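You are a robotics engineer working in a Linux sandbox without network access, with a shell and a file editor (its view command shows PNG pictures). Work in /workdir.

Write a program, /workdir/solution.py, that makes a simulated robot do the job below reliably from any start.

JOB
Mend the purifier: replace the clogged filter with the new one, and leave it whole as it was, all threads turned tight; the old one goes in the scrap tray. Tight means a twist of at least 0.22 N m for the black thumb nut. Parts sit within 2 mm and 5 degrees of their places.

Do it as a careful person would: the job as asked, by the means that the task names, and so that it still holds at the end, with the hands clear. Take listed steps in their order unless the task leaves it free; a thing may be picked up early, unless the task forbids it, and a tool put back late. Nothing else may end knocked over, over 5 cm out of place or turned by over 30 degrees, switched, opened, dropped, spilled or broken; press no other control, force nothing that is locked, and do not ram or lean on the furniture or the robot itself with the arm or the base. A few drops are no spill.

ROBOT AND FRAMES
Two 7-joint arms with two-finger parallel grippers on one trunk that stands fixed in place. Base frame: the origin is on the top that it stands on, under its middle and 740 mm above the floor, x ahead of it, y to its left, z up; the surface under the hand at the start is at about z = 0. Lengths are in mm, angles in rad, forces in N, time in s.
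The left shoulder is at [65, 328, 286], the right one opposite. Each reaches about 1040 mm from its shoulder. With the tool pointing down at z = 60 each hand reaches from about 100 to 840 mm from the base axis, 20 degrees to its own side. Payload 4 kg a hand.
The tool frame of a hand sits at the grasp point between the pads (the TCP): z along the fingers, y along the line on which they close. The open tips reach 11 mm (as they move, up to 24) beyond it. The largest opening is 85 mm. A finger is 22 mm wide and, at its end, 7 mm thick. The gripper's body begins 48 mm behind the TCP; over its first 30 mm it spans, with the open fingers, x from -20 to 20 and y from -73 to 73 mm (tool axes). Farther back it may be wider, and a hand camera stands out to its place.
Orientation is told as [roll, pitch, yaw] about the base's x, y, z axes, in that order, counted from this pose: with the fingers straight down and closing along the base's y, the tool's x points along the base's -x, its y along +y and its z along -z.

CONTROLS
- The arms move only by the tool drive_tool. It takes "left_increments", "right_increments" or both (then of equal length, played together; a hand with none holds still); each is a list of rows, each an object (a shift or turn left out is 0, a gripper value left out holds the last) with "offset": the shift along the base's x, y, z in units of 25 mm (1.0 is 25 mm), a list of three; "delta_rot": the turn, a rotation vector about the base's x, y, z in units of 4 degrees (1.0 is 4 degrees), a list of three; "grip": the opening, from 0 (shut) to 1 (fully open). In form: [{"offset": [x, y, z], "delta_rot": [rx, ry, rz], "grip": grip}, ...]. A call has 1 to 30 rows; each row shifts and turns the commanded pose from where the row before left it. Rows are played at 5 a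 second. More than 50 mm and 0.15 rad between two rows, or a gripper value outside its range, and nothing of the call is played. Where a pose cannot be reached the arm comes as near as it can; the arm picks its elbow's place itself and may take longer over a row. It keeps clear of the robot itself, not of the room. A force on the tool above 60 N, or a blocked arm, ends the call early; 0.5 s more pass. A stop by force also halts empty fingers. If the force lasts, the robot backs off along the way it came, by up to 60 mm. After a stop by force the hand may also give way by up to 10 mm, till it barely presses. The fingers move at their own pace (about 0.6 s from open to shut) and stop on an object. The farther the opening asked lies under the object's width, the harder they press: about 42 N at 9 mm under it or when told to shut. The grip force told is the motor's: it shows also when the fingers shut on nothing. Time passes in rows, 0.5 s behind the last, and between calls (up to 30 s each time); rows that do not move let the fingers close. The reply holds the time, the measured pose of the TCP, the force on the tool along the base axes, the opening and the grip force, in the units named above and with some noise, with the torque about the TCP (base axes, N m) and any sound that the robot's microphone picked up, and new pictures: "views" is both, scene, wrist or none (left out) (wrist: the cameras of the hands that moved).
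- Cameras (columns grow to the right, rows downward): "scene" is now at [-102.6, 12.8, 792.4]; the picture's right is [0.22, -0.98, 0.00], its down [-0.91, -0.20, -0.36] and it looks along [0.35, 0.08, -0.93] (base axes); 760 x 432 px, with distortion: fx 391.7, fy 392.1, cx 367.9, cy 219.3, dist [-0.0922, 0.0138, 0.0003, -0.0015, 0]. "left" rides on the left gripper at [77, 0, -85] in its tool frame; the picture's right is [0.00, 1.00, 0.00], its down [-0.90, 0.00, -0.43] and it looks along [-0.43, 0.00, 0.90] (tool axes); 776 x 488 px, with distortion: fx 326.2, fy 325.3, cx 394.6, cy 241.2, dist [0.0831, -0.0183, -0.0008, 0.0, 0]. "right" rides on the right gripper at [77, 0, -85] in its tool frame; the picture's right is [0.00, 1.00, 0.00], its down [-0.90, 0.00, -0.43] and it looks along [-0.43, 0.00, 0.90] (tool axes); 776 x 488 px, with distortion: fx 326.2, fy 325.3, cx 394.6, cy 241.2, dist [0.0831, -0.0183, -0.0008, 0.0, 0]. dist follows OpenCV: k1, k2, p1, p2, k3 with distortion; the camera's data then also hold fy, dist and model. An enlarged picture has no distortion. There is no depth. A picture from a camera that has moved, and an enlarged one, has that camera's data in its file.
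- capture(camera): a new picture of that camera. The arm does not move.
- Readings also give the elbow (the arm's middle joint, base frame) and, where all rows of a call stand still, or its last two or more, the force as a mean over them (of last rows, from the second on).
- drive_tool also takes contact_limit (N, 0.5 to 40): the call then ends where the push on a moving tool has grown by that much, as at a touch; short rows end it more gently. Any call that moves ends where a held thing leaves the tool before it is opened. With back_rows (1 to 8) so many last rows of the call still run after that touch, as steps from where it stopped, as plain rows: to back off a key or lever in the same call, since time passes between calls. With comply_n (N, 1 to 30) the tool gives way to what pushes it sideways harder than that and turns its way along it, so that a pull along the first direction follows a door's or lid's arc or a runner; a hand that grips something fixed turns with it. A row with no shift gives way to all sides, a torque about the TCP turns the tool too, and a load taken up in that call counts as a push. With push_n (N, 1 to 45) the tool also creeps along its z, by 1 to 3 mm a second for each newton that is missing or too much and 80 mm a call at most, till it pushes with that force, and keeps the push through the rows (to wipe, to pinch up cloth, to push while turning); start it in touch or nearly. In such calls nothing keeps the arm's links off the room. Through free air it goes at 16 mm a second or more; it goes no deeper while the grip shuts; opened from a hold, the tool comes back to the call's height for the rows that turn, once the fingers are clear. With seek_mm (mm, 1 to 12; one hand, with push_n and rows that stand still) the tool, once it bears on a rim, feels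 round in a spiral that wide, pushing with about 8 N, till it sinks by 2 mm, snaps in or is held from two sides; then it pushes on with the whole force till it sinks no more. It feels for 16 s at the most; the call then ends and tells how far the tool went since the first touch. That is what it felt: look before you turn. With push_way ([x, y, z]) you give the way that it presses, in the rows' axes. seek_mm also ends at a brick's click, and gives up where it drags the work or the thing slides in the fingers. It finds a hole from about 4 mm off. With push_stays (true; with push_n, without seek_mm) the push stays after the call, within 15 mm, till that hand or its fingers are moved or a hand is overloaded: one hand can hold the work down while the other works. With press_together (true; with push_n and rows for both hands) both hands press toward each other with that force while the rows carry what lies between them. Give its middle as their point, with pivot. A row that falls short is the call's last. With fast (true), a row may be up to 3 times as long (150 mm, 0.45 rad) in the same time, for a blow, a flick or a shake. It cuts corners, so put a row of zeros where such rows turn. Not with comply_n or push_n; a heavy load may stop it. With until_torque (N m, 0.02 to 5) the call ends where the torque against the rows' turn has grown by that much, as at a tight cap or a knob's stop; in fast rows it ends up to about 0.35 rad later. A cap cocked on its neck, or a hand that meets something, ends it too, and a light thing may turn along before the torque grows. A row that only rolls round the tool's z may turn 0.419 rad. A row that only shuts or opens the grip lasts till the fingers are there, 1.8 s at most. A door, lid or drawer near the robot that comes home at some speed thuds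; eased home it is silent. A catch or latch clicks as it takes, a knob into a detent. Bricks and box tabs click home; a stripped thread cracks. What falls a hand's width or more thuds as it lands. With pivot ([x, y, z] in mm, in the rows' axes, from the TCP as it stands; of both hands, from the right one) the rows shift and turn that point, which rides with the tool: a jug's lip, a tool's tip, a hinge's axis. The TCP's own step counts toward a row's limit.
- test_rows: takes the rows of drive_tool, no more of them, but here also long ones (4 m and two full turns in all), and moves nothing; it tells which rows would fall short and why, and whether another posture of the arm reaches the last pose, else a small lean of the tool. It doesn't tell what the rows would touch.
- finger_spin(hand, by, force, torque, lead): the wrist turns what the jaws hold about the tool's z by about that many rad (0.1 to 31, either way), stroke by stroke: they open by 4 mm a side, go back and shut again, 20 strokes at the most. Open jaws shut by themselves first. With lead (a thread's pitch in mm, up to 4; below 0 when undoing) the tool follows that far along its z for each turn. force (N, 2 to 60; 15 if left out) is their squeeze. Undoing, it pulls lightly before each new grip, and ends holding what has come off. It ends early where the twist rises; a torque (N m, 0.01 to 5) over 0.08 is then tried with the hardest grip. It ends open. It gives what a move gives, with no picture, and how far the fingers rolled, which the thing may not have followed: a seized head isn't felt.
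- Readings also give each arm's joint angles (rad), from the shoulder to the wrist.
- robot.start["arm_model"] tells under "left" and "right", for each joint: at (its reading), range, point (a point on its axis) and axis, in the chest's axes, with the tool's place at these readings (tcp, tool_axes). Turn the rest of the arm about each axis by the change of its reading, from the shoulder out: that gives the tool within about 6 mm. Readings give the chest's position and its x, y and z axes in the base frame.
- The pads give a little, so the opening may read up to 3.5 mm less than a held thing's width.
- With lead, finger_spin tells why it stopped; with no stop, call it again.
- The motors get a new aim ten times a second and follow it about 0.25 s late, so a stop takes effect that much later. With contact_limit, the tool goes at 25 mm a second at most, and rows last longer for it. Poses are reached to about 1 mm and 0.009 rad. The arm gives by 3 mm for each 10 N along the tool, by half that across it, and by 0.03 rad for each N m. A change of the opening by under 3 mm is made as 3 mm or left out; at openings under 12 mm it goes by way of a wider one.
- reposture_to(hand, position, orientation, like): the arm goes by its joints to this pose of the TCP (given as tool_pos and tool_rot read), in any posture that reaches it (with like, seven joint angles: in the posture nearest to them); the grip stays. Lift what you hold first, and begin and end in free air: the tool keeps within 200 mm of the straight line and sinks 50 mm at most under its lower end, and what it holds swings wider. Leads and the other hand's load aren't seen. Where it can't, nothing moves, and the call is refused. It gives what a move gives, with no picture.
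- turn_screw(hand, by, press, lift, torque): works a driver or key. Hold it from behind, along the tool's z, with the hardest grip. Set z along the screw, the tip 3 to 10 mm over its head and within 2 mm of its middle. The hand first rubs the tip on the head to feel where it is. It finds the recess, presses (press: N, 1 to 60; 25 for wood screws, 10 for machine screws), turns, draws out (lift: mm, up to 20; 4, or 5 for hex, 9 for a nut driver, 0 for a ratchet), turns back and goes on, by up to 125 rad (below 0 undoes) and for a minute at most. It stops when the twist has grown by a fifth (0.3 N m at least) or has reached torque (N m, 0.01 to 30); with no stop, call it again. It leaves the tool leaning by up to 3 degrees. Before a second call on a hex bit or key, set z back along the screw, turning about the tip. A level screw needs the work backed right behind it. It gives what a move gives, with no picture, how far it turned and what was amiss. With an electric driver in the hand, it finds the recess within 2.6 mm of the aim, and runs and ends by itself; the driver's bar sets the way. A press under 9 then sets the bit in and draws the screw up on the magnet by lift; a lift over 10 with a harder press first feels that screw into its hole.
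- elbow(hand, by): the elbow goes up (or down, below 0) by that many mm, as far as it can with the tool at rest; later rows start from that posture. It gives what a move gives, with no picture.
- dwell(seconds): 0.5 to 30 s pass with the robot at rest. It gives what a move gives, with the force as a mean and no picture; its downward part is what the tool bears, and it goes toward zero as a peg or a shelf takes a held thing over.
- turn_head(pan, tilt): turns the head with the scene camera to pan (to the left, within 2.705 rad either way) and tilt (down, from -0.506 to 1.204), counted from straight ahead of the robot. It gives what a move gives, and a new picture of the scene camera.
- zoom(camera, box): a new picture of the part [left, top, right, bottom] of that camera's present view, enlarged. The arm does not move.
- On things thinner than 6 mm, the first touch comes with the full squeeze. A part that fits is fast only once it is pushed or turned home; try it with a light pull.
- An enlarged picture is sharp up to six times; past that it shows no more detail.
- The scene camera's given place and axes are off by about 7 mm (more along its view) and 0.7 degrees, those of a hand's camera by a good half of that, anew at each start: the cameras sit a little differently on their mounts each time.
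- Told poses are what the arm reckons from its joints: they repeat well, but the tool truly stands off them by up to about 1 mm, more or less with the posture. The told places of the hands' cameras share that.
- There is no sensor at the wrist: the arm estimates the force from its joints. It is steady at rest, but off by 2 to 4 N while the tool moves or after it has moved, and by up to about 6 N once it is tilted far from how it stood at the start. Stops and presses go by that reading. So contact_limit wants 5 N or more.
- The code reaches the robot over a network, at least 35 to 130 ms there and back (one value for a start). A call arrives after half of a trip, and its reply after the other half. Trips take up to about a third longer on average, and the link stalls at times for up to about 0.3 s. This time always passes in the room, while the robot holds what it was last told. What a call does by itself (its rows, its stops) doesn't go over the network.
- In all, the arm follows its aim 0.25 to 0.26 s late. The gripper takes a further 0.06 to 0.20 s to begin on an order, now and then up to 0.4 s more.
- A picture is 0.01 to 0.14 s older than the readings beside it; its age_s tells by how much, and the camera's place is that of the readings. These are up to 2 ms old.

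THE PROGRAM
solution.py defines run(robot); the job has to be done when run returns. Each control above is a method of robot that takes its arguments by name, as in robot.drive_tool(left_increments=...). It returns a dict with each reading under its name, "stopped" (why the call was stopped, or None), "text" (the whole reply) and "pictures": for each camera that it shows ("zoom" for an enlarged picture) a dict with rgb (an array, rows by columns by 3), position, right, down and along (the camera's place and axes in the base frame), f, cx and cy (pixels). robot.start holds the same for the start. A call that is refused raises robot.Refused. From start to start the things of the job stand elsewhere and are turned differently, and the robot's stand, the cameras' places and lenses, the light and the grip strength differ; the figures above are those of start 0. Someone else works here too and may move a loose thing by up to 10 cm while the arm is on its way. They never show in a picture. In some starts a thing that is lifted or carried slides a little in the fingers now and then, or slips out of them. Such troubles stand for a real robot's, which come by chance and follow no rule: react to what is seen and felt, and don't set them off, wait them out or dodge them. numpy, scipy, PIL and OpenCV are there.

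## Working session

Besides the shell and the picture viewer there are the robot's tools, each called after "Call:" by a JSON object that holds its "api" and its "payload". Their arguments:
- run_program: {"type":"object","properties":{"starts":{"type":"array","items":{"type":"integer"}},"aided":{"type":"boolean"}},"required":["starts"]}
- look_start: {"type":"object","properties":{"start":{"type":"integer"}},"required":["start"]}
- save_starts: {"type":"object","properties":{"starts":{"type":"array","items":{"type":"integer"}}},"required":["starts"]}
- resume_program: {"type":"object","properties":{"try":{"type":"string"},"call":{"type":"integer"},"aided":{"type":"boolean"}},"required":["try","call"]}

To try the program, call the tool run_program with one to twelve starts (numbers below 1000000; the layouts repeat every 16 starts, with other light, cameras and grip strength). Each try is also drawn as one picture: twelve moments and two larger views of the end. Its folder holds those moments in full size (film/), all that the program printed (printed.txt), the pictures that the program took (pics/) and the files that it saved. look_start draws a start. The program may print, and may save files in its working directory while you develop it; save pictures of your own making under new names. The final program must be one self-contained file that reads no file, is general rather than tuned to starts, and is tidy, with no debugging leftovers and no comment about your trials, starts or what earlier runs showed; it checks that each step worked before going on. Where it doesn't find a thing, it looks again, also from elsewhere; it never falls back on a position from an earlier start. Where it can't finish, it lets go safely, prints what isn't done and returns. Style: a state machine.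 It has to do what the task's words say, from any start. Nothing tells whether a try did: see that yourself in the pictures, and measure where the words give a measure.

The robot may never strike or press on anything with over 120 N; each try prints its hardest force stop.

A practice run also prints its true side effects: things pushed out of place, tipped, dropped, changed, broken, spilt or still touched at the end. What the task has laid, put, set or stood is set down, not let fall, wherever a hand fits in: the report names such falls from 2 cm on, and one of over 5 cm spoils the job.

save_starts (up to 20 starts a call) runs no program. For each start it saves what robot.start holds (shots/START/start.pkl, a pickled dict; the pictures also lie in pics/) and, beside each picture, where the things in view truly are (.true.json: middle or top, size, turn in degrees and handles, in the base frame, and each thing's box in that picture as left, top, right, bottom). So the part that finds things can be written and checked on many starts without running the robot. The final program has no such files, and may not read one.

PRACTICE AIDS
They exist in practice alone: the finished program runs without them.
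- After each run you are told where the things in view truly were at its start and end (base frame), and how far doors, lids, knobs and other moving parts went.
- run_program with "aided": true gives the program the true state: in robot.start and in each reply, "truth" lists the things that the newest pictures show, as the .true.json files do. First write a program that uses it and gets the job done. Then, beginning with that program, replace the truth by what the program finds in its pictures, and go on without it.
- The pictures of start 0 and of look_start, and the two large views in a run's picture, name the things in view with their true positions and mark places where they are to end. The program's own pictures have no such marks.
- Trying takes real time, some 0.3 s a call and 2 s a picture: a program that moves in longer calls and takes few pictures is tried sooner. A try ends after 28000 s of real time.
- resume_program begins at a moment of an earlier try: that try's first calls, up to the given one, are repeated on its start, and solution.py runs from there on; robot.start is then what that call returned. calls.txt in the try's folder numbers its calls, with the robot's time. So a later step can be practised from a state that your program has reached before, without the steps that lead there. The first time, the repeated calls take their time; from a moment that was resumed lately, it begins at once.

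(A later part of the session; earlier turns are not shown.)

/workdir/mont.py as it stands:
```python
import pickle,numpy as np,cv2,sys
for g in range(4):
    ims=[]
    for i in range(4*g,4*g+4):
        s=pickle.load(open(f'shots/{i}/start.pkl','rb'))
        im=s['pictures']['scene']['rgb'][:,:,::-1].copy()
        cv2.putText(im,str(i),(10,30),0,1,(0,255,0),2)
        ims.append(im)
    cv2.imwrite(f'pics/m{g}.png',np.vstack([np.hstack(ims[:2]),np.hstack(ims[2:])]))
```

View /workdir/pics/a.png

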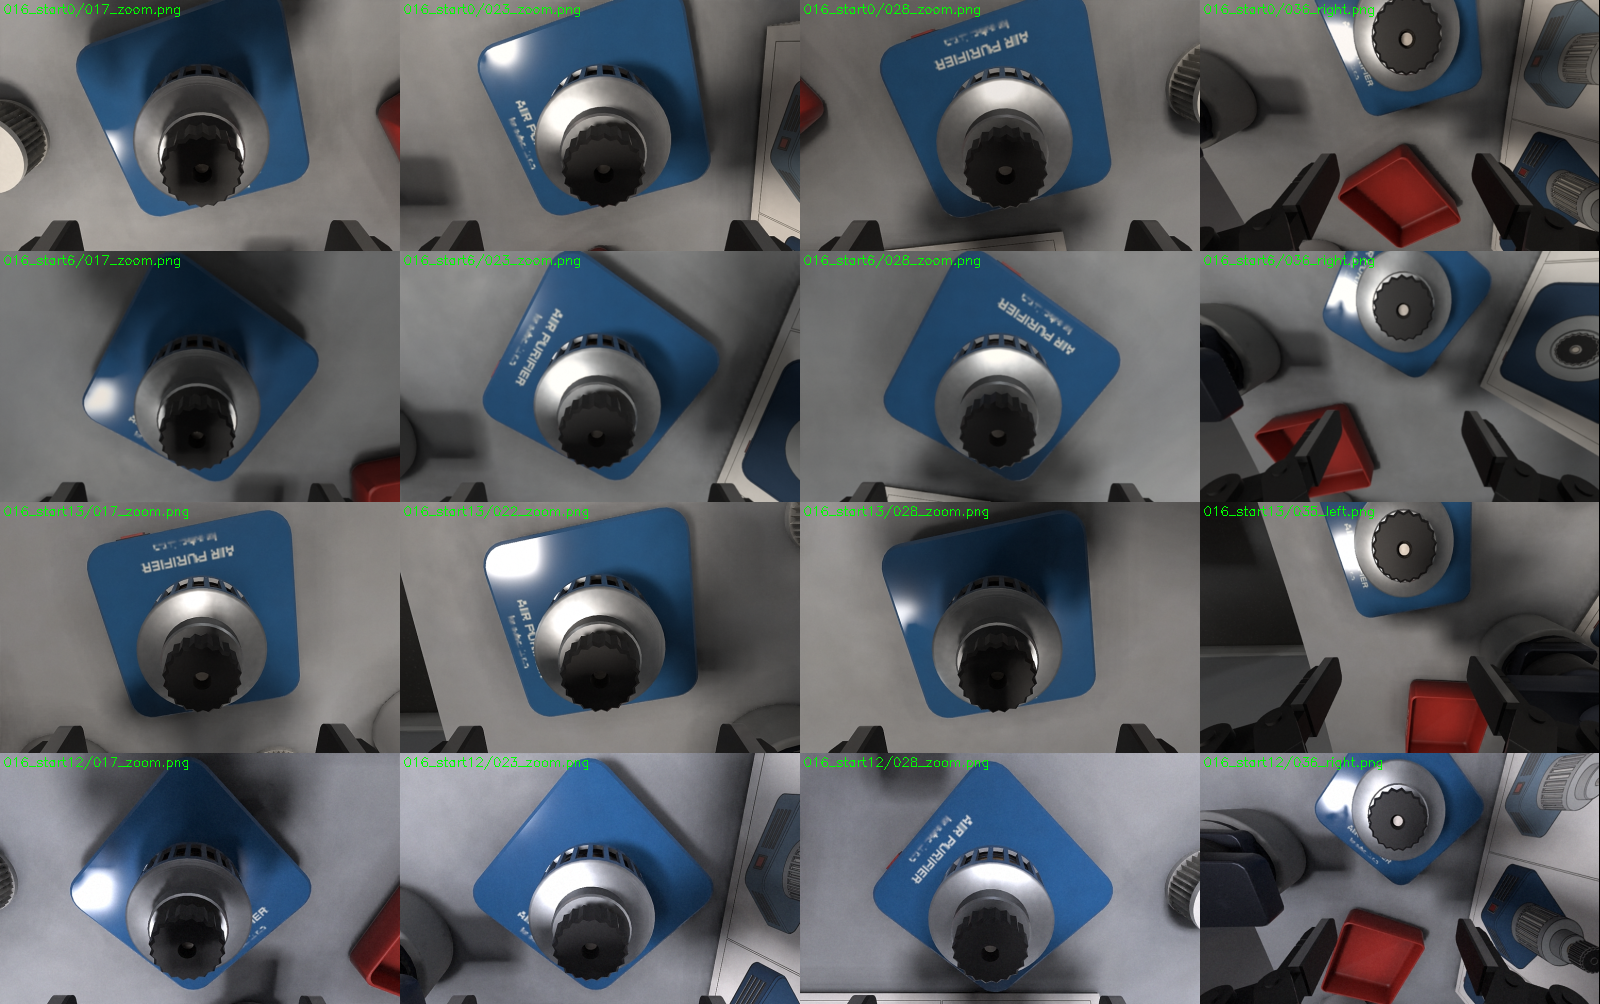

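```bash
cd /workdir; ls; ls dev runs shots | head -150; cat dev/base.py; cat solution.py
```

```text
dev
mont.py
pics
runs
shots
solution.py
start0
dev:
base.py
mont.py
sv.py

runs:
002_start0
003_start0
004_start0
005_start0
006_start0
007_start0
008_start0
009_start0
010_start0
011_start15
012_start10
012_start11
012_start13
012_start14
012_start6
012_start7
014_start6
015_start112
015_start128
015_start16
015_start32
015_start48
015_start64
015_start80
015_start96
016_start0
016_start12
016_start13
016_start6

shots:
0
1
10
11
12
13
14
15
16
17
18
19
2
20
21
22
23
24
25
26
27
28
29
3
30
31
4
5
6
7
8
9
import numpy as np, cv2, pickle, math
from scipy.spatial.transform import Rotation as Rot
R0=np.diag([-1.,1,-1])
class H:
    def __init__(s,robot):
        s.r=robot; s.last=robot.start
    def pose(s,h):
        return np.array(s.last[h+'_tool_pos'],float), Rot.from_euler('xyz',s.last[h+'_tool_rot']).as_matrix()@R0
    def rows(s,h,p,rpy,grip=None,step=45,n=None,frm=None):
        p0,Ra=frm or s.pose(h)
        Rb=Rot.from_euler('xyz',rpy).as_matrix()@R0
        rv=Rot.from_matrix(Rb@Ra.T).as_rotvec(); d=np.array(p,float)-p0
        n=n or max(1,math.ceil(np.linalg.norm(d)/step),math.ceil(np.linalg.norm(rv)/0.14))
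        row={'offset':list(d/n/25),'delta_rot':list(np.degrees(rv)/n/4)}
        if grip is not None: row['grip']=grip
        return [dict(row) for _ in range(n)]
    def drive(s,h,rows,**k):
        s.last=s.r.drive_tool(**{h+'_increments':rows},**k); s.show(h); return s.last
    def go(s,h,p,rpy,grip=None,step=45,**k):
        rows=s.rows(h,p,rpy,grip,step)
        while rows:
            s.drive(h,rows[:30],**k); rows=rows[30:]
        return s.last
    def show(s,h):
        l=s.last
        print('t',l['time_s'],h,l[h+'_tool_pos'],l[h+'_tool_rot'],'F',l[h+'_contact_force'],'M',l[h+'_moment'],'gap',l[h+'_finger_gap'],l[h+'_grasp_force'],'q',l[h+'_joint angles'],'stop',l['stopped'])
    def call(s,name,**k):
        s.last=getattr(s.r,name)(**k); print(name,k,'\n',s.last['text']); return s.last
def truth(rep,name):
    for t in rep['truth']:
        if t['name']==name: return t
def tr(h,names=('housing','nut','guard','filter')):
    for t in h.last.get('truth',[]):
        if any(n in t['name'] for n in names): print('    T',t['name'],t['centre'],t['yaw'],t['tilt'],t['foot_top_z'])
def spin(h,hand,**k):
    h.last=h.r.finger_spin(hand=hand,**k); print('SPIN',k); h.show(hand)
    print('   ',[l for l in h.last['text'].split('\n') if not l.startswith(('left_','right_','chest','head','time_s'))])
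def look(h,cam):
    r=h.r.capture(camera=cam); h.last['truth']=r.get('truth',[]); tr(h)
def settle(h,R,p,Y,n=3):
    for i in range(n):
        h.go(R,p,Y)
def backproj(p,u,v,z):
    K=np.array([[p['f'],0,p['cx']],[0,p.get('fy',p['f']),p['cy']],[0,0,1.]])
    x,y=cv2.undistortPoints(np.array([[[u,v]]],float),K,np.array(p.get('dist',np.zeros(5)),float))[0,0]
    d=x*np.array(p['right'])+y*np.array(p['down'])+np.array(p['along']); o=np.array(p['position'])
    return o+d*(z-o[2])/d[2]
import numpy as np, cv2, pickle, math
from scipy.spatial.transform import Rotation as Rot
R0=np.diag([-1.,1,-1])
class H:
    def __init__(s,robot):
        s.r=robot; s.last=robot.start
    def pose(s,h):
        return np.array(s.last[h+'_tool_pos'],float), Rot.from_euler('xyz',s.last[h+'_tool_rot']).as_matrix()@R0
    def rows(s,h,p,rpy,grip=None,step=45,n=None,frm=None):
        p0,Ra=frm or s.pose(h)
        Rb=Rot.from_euler('xyz',rpy).as_matrix()@R0
        rv=Rot.from_matrix(Rb@Ra.T).as_rotvec(); d=np.array(p,float)-p0
        n=n or max(1,math.ceil(np.linalg.norm(d)/step),math.ceil(np.linalg.norm(rv)/0.14))
        row={'offset':list(d/n/25),'delta_rot':list(np.degrees(rv)/n/4)}
        if grip is not None: row['grip']=grip
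        return [dict(row) for _ in range(n)]
    def drive(s,h,rows,**k):
        s.last=s.r.drive_tool(**{h+'_increments':rows},**k); s.show(h); return s.last
    def go(s,h,p,rpy,grip=None,step=45,**k):
        rows=s.rows(h,p,rpy,grip,step)
        while rows:
            s.drive(h,rows[:30],**k); rows=rows[30:]
        return s.last
    def show(s,h):
        l=s.last
        print('t',l['time_s'],h,l[h+'_tool_pos'],l[h+'_tool_rot'],'F',l[h+'_contact_force'],'M',l[h+'_moment'],'gap',l[h+'_finger_gap'],l[h+'_grasp_force'],'q',l[h+'_joint angles'],'stop',l['stopped'])
    def call(s,name,**k):
        s.last=getattr(s.r,name)(**k); print(name,k,'\n',s.last['text']); return s.last
def truth(rep,name):
    for t in rep['truth']:
        if t['name']==name: return t
def tr(h,names=('housing','nut','guard','filter')):
    for t in h.last.get('truth',[]):
        if any(n in t['name'] for n in names): print('    T',t['name'],t['centre'],t['yaw'],t['tilt'],t['foot_top_z'])
def spin(h,hand,**k):
    h.last=h.r.finger_spin(hand=hand,**k); print('SPIN',k); h.show(hand)
    print('   ',[l for l in h.last['text'].split('\n') if not l.startswith(('left_','right_','chest','head','time_s'))])
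def look(h,cam):
    r=h.r.capture(camera=cam); h.last['truth']=r.get('truth',[]); tr(h)
def settle(h,R,p,Y,n=3):
    for i in range(n):
        h.go(R,p,Y)
def backproj(p,u,v,z):
    K=np.array([[p['f'],0,p['cx']],[0,p.get('fy',p['f']),p['cy']],[0,0,1.]])
    x,y=cv2.undistortPoints(np.array([[[u,v]]],float),K,np.array(p.get('dist',np.zeros(5)),float))[0,0]
    d=x*np.array(p['right'])+y*np.array(p['down'])+np.array(p['along']); o=np.array(p['position'])
    return o+d*(z-o[2])/d[2]
def run(robot):
    h=H(robot); h.show=lambda x:None
    c=np.array(truth(robot.start,'blue purifier housing')['centre'][:2]+[0.])
    R='right' if c[1]>0 else 'left'
    def like(hand,p,yaw):
        s=1 if hand=='right' else -1
        az=math.atan2(p[1]+s*330,p[0]-60); psi=(yaw-az)%(2*math.pi)
        return [s*az,0.1,0,1.6,0,1.4,s*(psi-math.pi)]
    for hand,sg in (('left',1),('right',-1)):
        h.go(hand,[*h.pose(hand)[0][:2],400],[0,0,0]); p=[340,sg*330,420]; h.go(hand,p,[0,0,0])
        h.last=robot.reposture_to(hand=hand,position=p,orientation=[0,0,3.14],like=like(hand,p,3.14))
    D=[]
    def rec(r,cam,tag):
        D.append(dict(tag=tag,pic=r['pictures'][cam],truth=r.get('truth'),pos=h.last[R+'_tool_pos'],rot=h.last[R+'_tool_rot'],hand=R))
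    h.last=robot.turn_head(pan=0,tilt=1.204); rec(h.last,'scene','scene')
    h.go(R,[230,0,330],[0,0,3.14]); rec(robot.capture(camera=R),R,'over')
    s=1 if R=='right' else -1
    for k,(yaw,z,back) in enumerate([(150,200,30),(180,150,10),(225,200,30),(270,150,10),(315,200,30),(360,150,10),(360,200,45)]):
        y=s*math.radians(yaw); p=c+[back*math.cos(y),back*math.sin(y),z]
        h.go(R,p,[0,0,y]); r=robot.capture(camera=R); rec(r,R,'cal')
        if k in(1,3,5): rec(robot.zoom(camera=R,box=[230,60,560,330]),'zoom','zoom')
    h.go(R,c+[0,0,230],[0,0,0]); h.go(R,c+[0,0,230],[0,0,-s*1.57]);
    h.go(R,c+[0,-s*70,130],(Rot.from_euler('x',s*0.45)*Rot.from_euler('z',s*1.57*0-s*1.57)).as_euler('xyz')*[0,0,1]); rec(robot.capture(camera=R),R,'side')
    pickle.dump(D,open('data.pkl','wb'))
```

```bash
cd /workdir; cat dev/sv.py dev/mont.py; python -c "
import pickle,json
s=pickle.load(open('shots/0/start.pkl','rb'))
for k,v in s.items():
    if k=='pictures':
        for c,p in v.items(): print(c,{a:(b if a!='rgb' else b.shape) for a,b in p.items()})
    elif k in('text',): pass
    else: print(k,v)
"; ls shots/0 shots/0/pics; cat shots/0/pics/000_scene.true.json | head -c 3000; python -c "import cv2,scipy,numpy;print(cv2.__version__,scipy.__version__,numpy.__version__)"
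```

```text
import sys,re
for f in sys.argv[1:]:
    L=open(f).read().split('\n'); W={}
    for l in L:
        if l.startswith('W '):
            k,t=eval(l[2:]); W[k]='J7' if 'joint 6, 7' in t or 'joint 7' in t else 'J4' if 'joint 4' in t else 'oa' if 'other arm' in t else 'bo' if 'body' in t else 'it' if 'itself' in t else '??'
            if W[k]=='??': print(t)
    print(f)
    for l in L:
        if l.startswith('S '):
            print(l[:29],' '.join(x if x=='ok' else W[int(x)] for x in l[29:].split()))
import cv2,numpy as np,sys
# usage: mont.py out cols width files...
out,cols,w=sys.argv[1],int(sys.argv[2]),int(sys.argv[3]); fs=sys.argv[4:]
hh=int(w*488/776); ims=[]
for f in fs:
    x=cv2.imread(f); s=min(w/x.shape[1],hh/x.shape[0]); x=cv2.resize(x,None,fx=s,fy=s,interpolation=cv2.INTER_AREA)
    c=np.zeros((hh,w,3),np.uint8); c[:x.shape[0],:x.shape[1]]=x[:hh,:w]
    cv2.putText(c,'/'.join(f.split('/')[-3::2])[-34:],(3,13),0,0.42,(0,255,0),1); ims.append(c)
while len(ims)%cols: ims.append(np.zeros_like(ims[0]))
cv2.imwrite(out,np.vstack([np.hstack(ims[i:i+cols]) for i in range(0,len(ims),cols)]))
stopped None
time_s 0.0
left_tool_pos [411.8, 354.4, 302.9]
left_tool_rot [0.002, 0.002, 0.0]
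left_contact_force [0.0, 0.0, 0.0]
left_moment [0.0, 0.0, 0.0]
left_finger_gap 85.1
left_grasp_force 0.1
left_joint angles [1.995, -0.675, 1.37, 1.768, 0.66, 1.543, 2.438]
left_elbow [175.9, 560.9, 618.1]
right_tool_pos [374.9, -31.0, 282.8]
right_tool_rot [0.0, 0.0, 0.0]
right_contact_force [0.0, 0.0, 0.0]
right_moment [0.0, 0.0, 0.0]
right_finger_gap 85.1
right_grasp_force 0.0
right_joint angles [0.677, 0.328, -0.11, 1.543, 0.037, 1.272, 2.349]
right_elbow [169.0, -250.1, 684.3]
chest position [-0.1, -0.1, 285.8]
chest axes [[1.0, 0.0004, 0.0], [-0.0004, 1.0, 0.0], [0.0, 0.0, 1.0]]
head pan, tilt [0.22, 1.201]
scene {'position': array([-102.6,   12.8,  792.4]), 'right': array([ 0.2182, -0.9759,  0.    ]), 'down': array([-0.9096, -0.2033, -0.3624]), 'along': array([ 0.3536,  0.0791, -0.932 ]), 'f': 391.7, 'cx': 367.9, 'cy': 219.3, 'fy': 392.1, 'dist': array([-0.0922,  0.0138,  0.0003, -0.0015,  0.    ]), 'model': 'radial', 'age_s': 0.044, 'rgb': (432, 760, 3)}
right {'position': array([298.3, -31. , 367.6]), 'right': array([-1.e-03,  1.e+00, -7.e-04]), 'down': array([0.9018, 0.0011, 0.4323]), 'along': array([ 4.323e-01, -3.000e-04, -9.018e-01]), 'f': 326.2, 'cx': 394.6, 'cy': 241.2, 'fy': 325.3, 'dist': array([ 0.0831, -0.0183, -0.0008,  0.    ,  0.    ]), 'model': 'radial', 'age_s': 0.022, 'rgb': (488, 776, 3)}
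left {'position': array([335.6, 354.3, 387.6]), 'right': array([-3.0e-04,  1.0e+00,  1.2e-03]), 'down': array([ 9.024e-01, -3.000e-04,  4.309e-01]), 'along': array([ 0.4309,  0.0012, -0.9024]), 'f': 326.2, 'cx': 394.6, 'cy': 241.2, 'fy': 325.3, 'dist': array([ 0.0831, -0.0183, -0.0008,  0.    ,  0.    ]), 'model': 'radial', 'age_s': 0.023, 'rgb': (488, 776, 3)}
arm_model {'left': {'at': [1.99561, -0.67509, 1.37078, 1.76767, 0.66008, 1.54217, 2.43892], 'range': [[-3.05433, 3.05433], [-2.19911, 2.19911], [-3.05433, 3.05433], [0.03491, 2.53073], [-3.05433, 3.05433], [-2.04204, 2.04204], [-3.05433, 3.05433]], 'point': [[60.0, 330.0, -128.3], [64.9, 327.8, 0.0], [124.9, 445.0, 164.3], [175.9, 560.8, 332.4], [331.7, 422.2, 329.9], [412.4, 353.6, 326.6], [412.0, 353.8, 159.1]], 'axis': [[0.0, 0.0, -1.0], [0.9111, -0.4122, 0.0], [0.2576, 0.5694, 0.7806], [0.4964, 0.6152, -0.6125], [0.7626, -0.6462, -0.031], [0.6465, 0.7629, 0.0005], [-0.0015, 0.0019, -1.0]], 'slides': [False, False, False, False, False, False, False], 'tcp': [411.8, 354.1, 17.1], 'tool_axes': [[-1.0, 0.0003, 0.0015], [0.0003, 1.0, 0.0019], [-0.0015, 0.0019, -1.0]]}, 'right': {'at': [0.67632, 0.3283, -0.11048, 1.54287, 0.03735, 1.27269, 2.34974], 'range': [[-3.05433, 3.05433], [-2.19911, 2.19911], [-3.05433, 3.05433], [0.03491, 2.53073], [-3.05433, 3.05433], [-2.04204, 2.04204], [-3.05433, 3.05433]], 'point': [[60.0, -330.0, -128.3], [63.4, -334.2, 0.0], [120.2, -296.7, 199.2], [168.7, -249.7, 398.6], [304.1, -103.4, 337.5], [375.1, -31.2, 306.4], [375.0, -31.1, 138.9]], 'axis': [[0.0, 0.0, 1.0], [-0.626, 0.7798, 0.0], [-0.2514, -0.2018, -0.9466], [-0.7036, 0.7097, 0.0356], [-0.6714, -0.6803, 0.2939], [-0.7118, 0.7024, -0.0001], [0.0, 0.0002, 1.0]], 'slides': [False, False, False, False, False, False, False], 'tcp':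 [375.0, -31.2, -3.1], 'tool_axes': [[-1.0, -0.0002, 0.0], [-0.0002, 1.0, -0.0002], [0.0, -0.0002, -1.0]]}}
shots/0:
pics
start.pkl

shots/0/pics:
000_left.json
000_left.png
000_left.true.json
000_right.json
000_right.png
000_right.true.json
000_scene.json
000_scene.png
000_scene.true.json
{"time_s": 0.0, "things": [{"name": "blue purifier housing", "centre": [230.0, 61.0, 51.0], "size": [126.0, 126.0, 102.0], "yaw": -73.0, "tilt": 0, "foot_top_z": [0.0, 102.0], "box": [347, 179, 409, 239]}, {"name": "new filter", "centre": [209.0, 206.0, 20.0], "size": [56.0, 56.0, 40.0], "yaw": 58.0, "tilt": 0, "foot_top_z": [0.0, 40.0], "box": [297, 189, 325, 219]}, {"name": "steel filter guard", "centre": [230.0, 61.0, 62.0], "size": [70.0, 70.0, 56.0], "yaw": -73.0, "tilt": 0, "foot_top_z": [34.0, 90.0], "box": [361, 182, 395, 221]}, {"name": "black thumb nut", "centre": [230.0, 61.0, 99.0], "size": [36.0, 36.0, 18.0], "yaw": -73.0, "tilt": 0, "foot_top_z": [90.0, 108.0], "box": [370, 182, 388, 201]}, {"name": "clogged filter", "centre": [230.0, 61.0, 54.0], "size": [56.0, 56.0, 40.0], "yaw": -73.0, "tilt": 0, "foot_top_z": [34.0, 74.0], "box": [366, 210, 390, 217]}, {"name": "scrap", "top": [226.0, -160.0, 4.0], "size": [144.0, 114.0], "yaw": -54.0}, {"name": "leaflet", "centre": [462.0, -80.0, 133.0], "size": [420.0, 193.0, 265.0], "yaw": -82.0, "tilt": 0, "foot_top_z": [0.0, 265.0], "box": [364, 28, 591, 179]}, {"name": "small white push button", "centre": [303.0, 480.0, 18.0], "size": [28.0, 28.0, 36.0], "yaw": -90.0, "tilt": 0, "foot_top_z": [0.0, 36.0], "box": [205, 140, 219, 155]}, {"name": "scrap tray", "centre": [226.0, -160.0, 18.0], "size": [150.0, 120.0, 35.0], "yaw": -54.0, "tilt": 0, "foot_top_z": [0.0, 35.0], "box": [435, 193, 522, 270]}, {"name": "yellow push button",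 "centre": [228.0, 445.0, 18.0], "size": [34.0, 34.0, 36.0], "yaw": -90.0, "tilt": 0, "foot_top_z": [0.0, 36.0], "box": [206, 169, 222, 185]}, {"name": "leaflet", "centre": [466.0, 720.0, 133.0], "size": [420.0, 193.0, 265.0], "yaw": -90.0, "tilt": 0, "foot_top_z": [0.0, 265.0], "box": [26, -27, 242, 131]}]}4.12.0 1.16.1 2.3.5
```

View /workdir/start0/pics/000_scene.png

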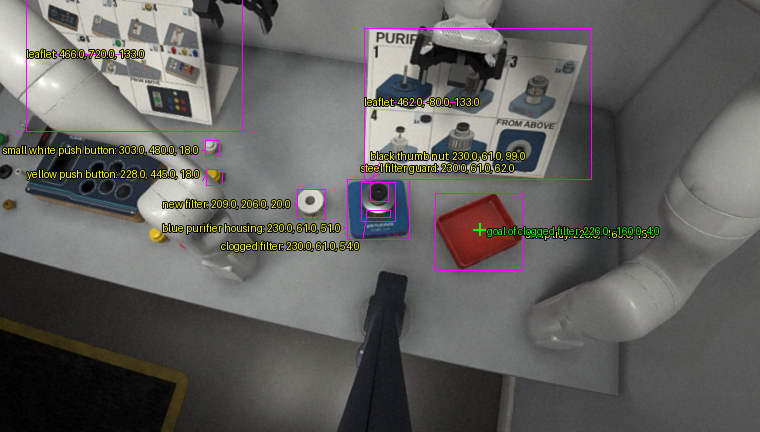

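```bash
cd /workdir; ls runs/002_start0/pics runs/003_start0/pics runs/004_start0/pics | grep -v json | head -60; python dev/mont.py /tmp/m.png 4 480 $(for i in 0 1 2 3 4 5 6 7 8 9 10 11 12 13 14 15; do echo shots/$i/pics/000_scene.png; done)
```

```text
runs/002_start0/pics:
000_left.png
000_right.png
000_scene.png
001_zoom.png
002_zoom.png
005_right.png
005_scene.png
006_right.png
007_right.png
009_right.png
010_zoom.png

runs/003_start0/pics:
000_left.png
000_right.png
000_scene.png
003_right.png
004_right.png
008_right.png
011_right.png
014_right.png

runs/004_start0/pics:
015_right.png
018_right.png
021_right.png
022_right.png
022_scene.png
```

View /tmp/m.png

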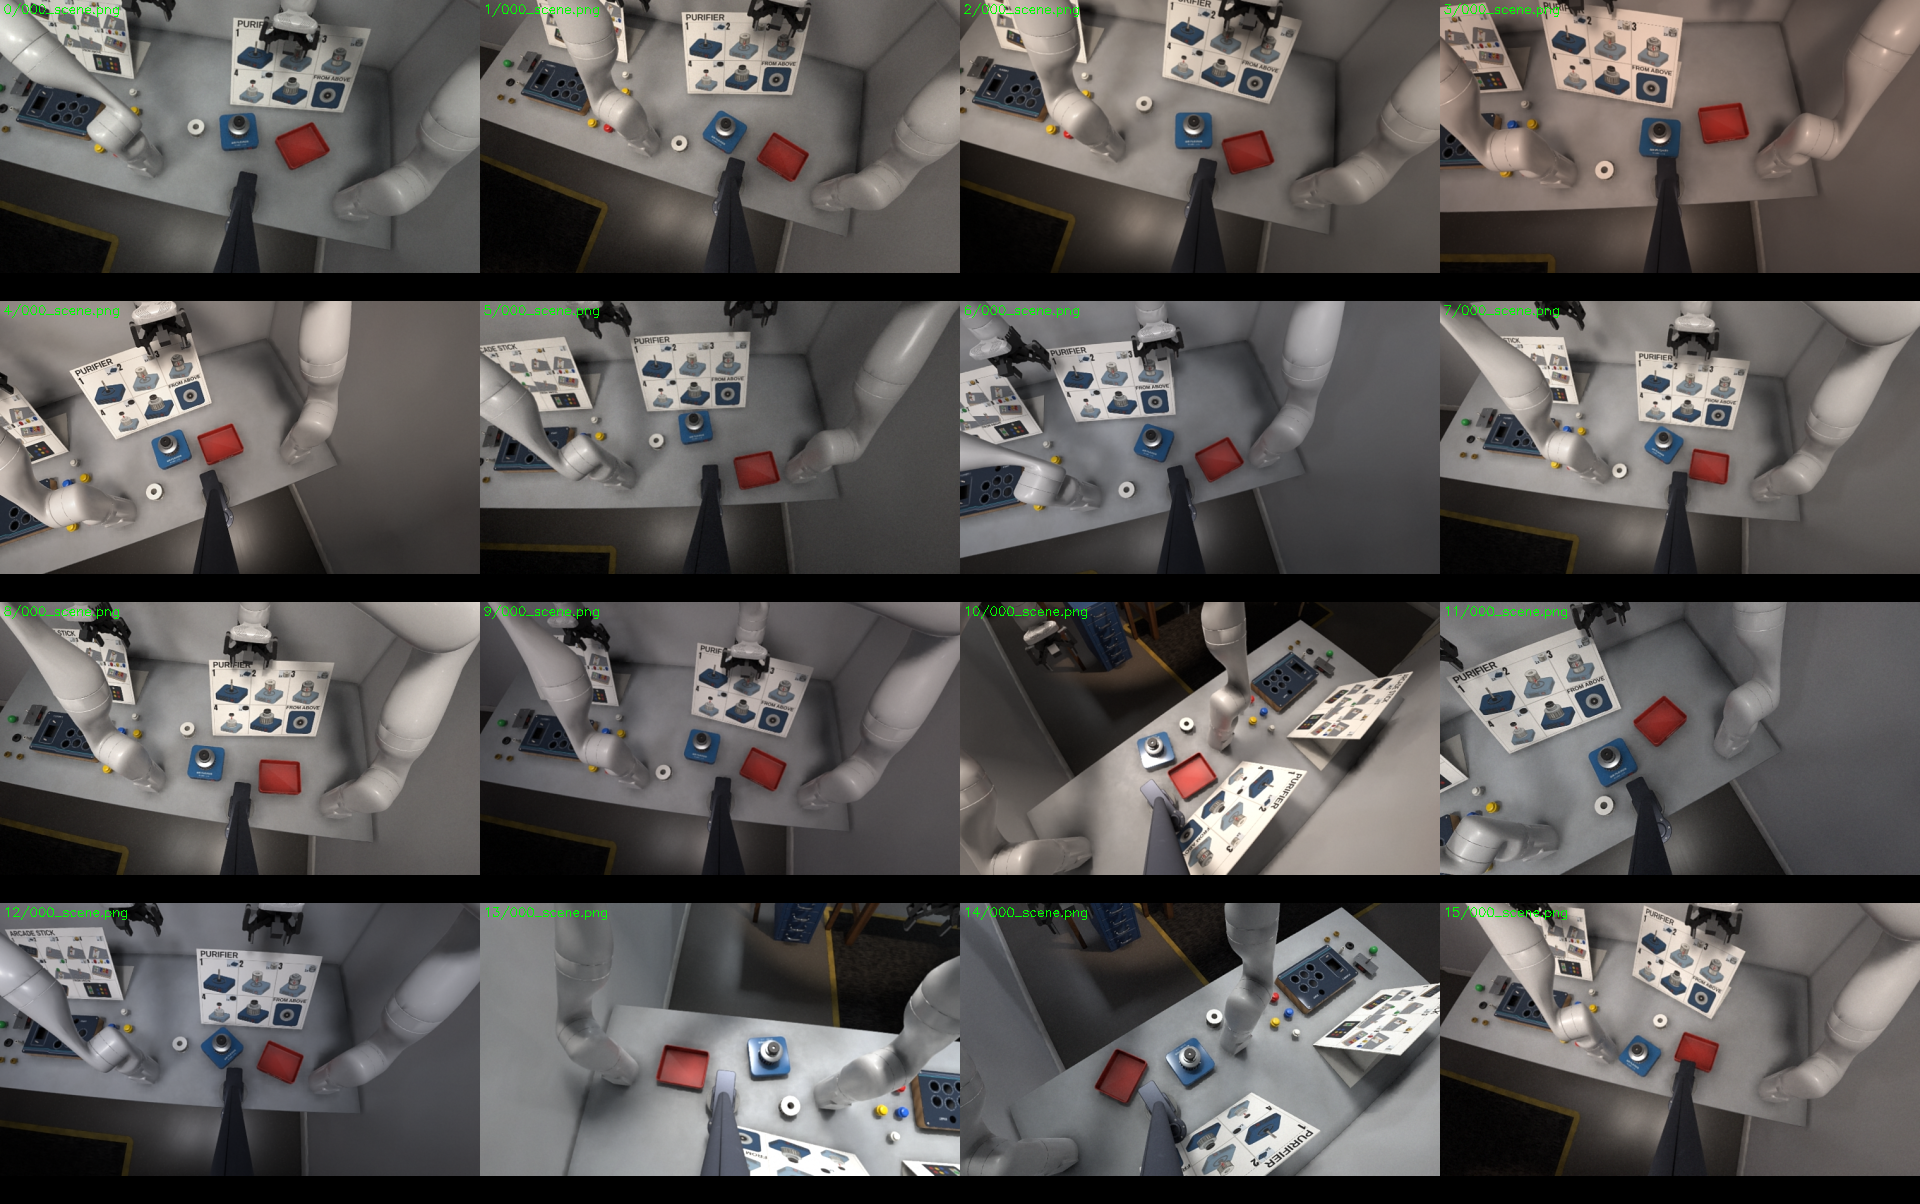

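```bash
cd /workdir; ls runs/005_start0/pics runs/006_start0/pics | grep png | tr '\n' ' '; python dev/mont.py /tmp/m.png 3 640 $(ls runs/005_start0/pics/*right.png | head -12)
```

```text
024_right.png 024_scene.png 025_right.png 028_right.png 030_right.png 031_right.png 032_right.png 034_right.png 035_right.png 036_right.png 039_right.png 041_right.png 042_right.png 044_right.png 045_right.png 046_right.png 047_right.png 050_right.png 052_right.png 054_right.png 054_scene.png 055_zoom.png 056_right.png 056_scene.png 058_right.png 063_right.png 066_right.png 068_right.png 070_right.png 074_right.png 078_right.png 079_right.png 081_right.png 086_right.png 089_right.png 090_right.png 093_right.png 096_right.png 099_right.png 
```

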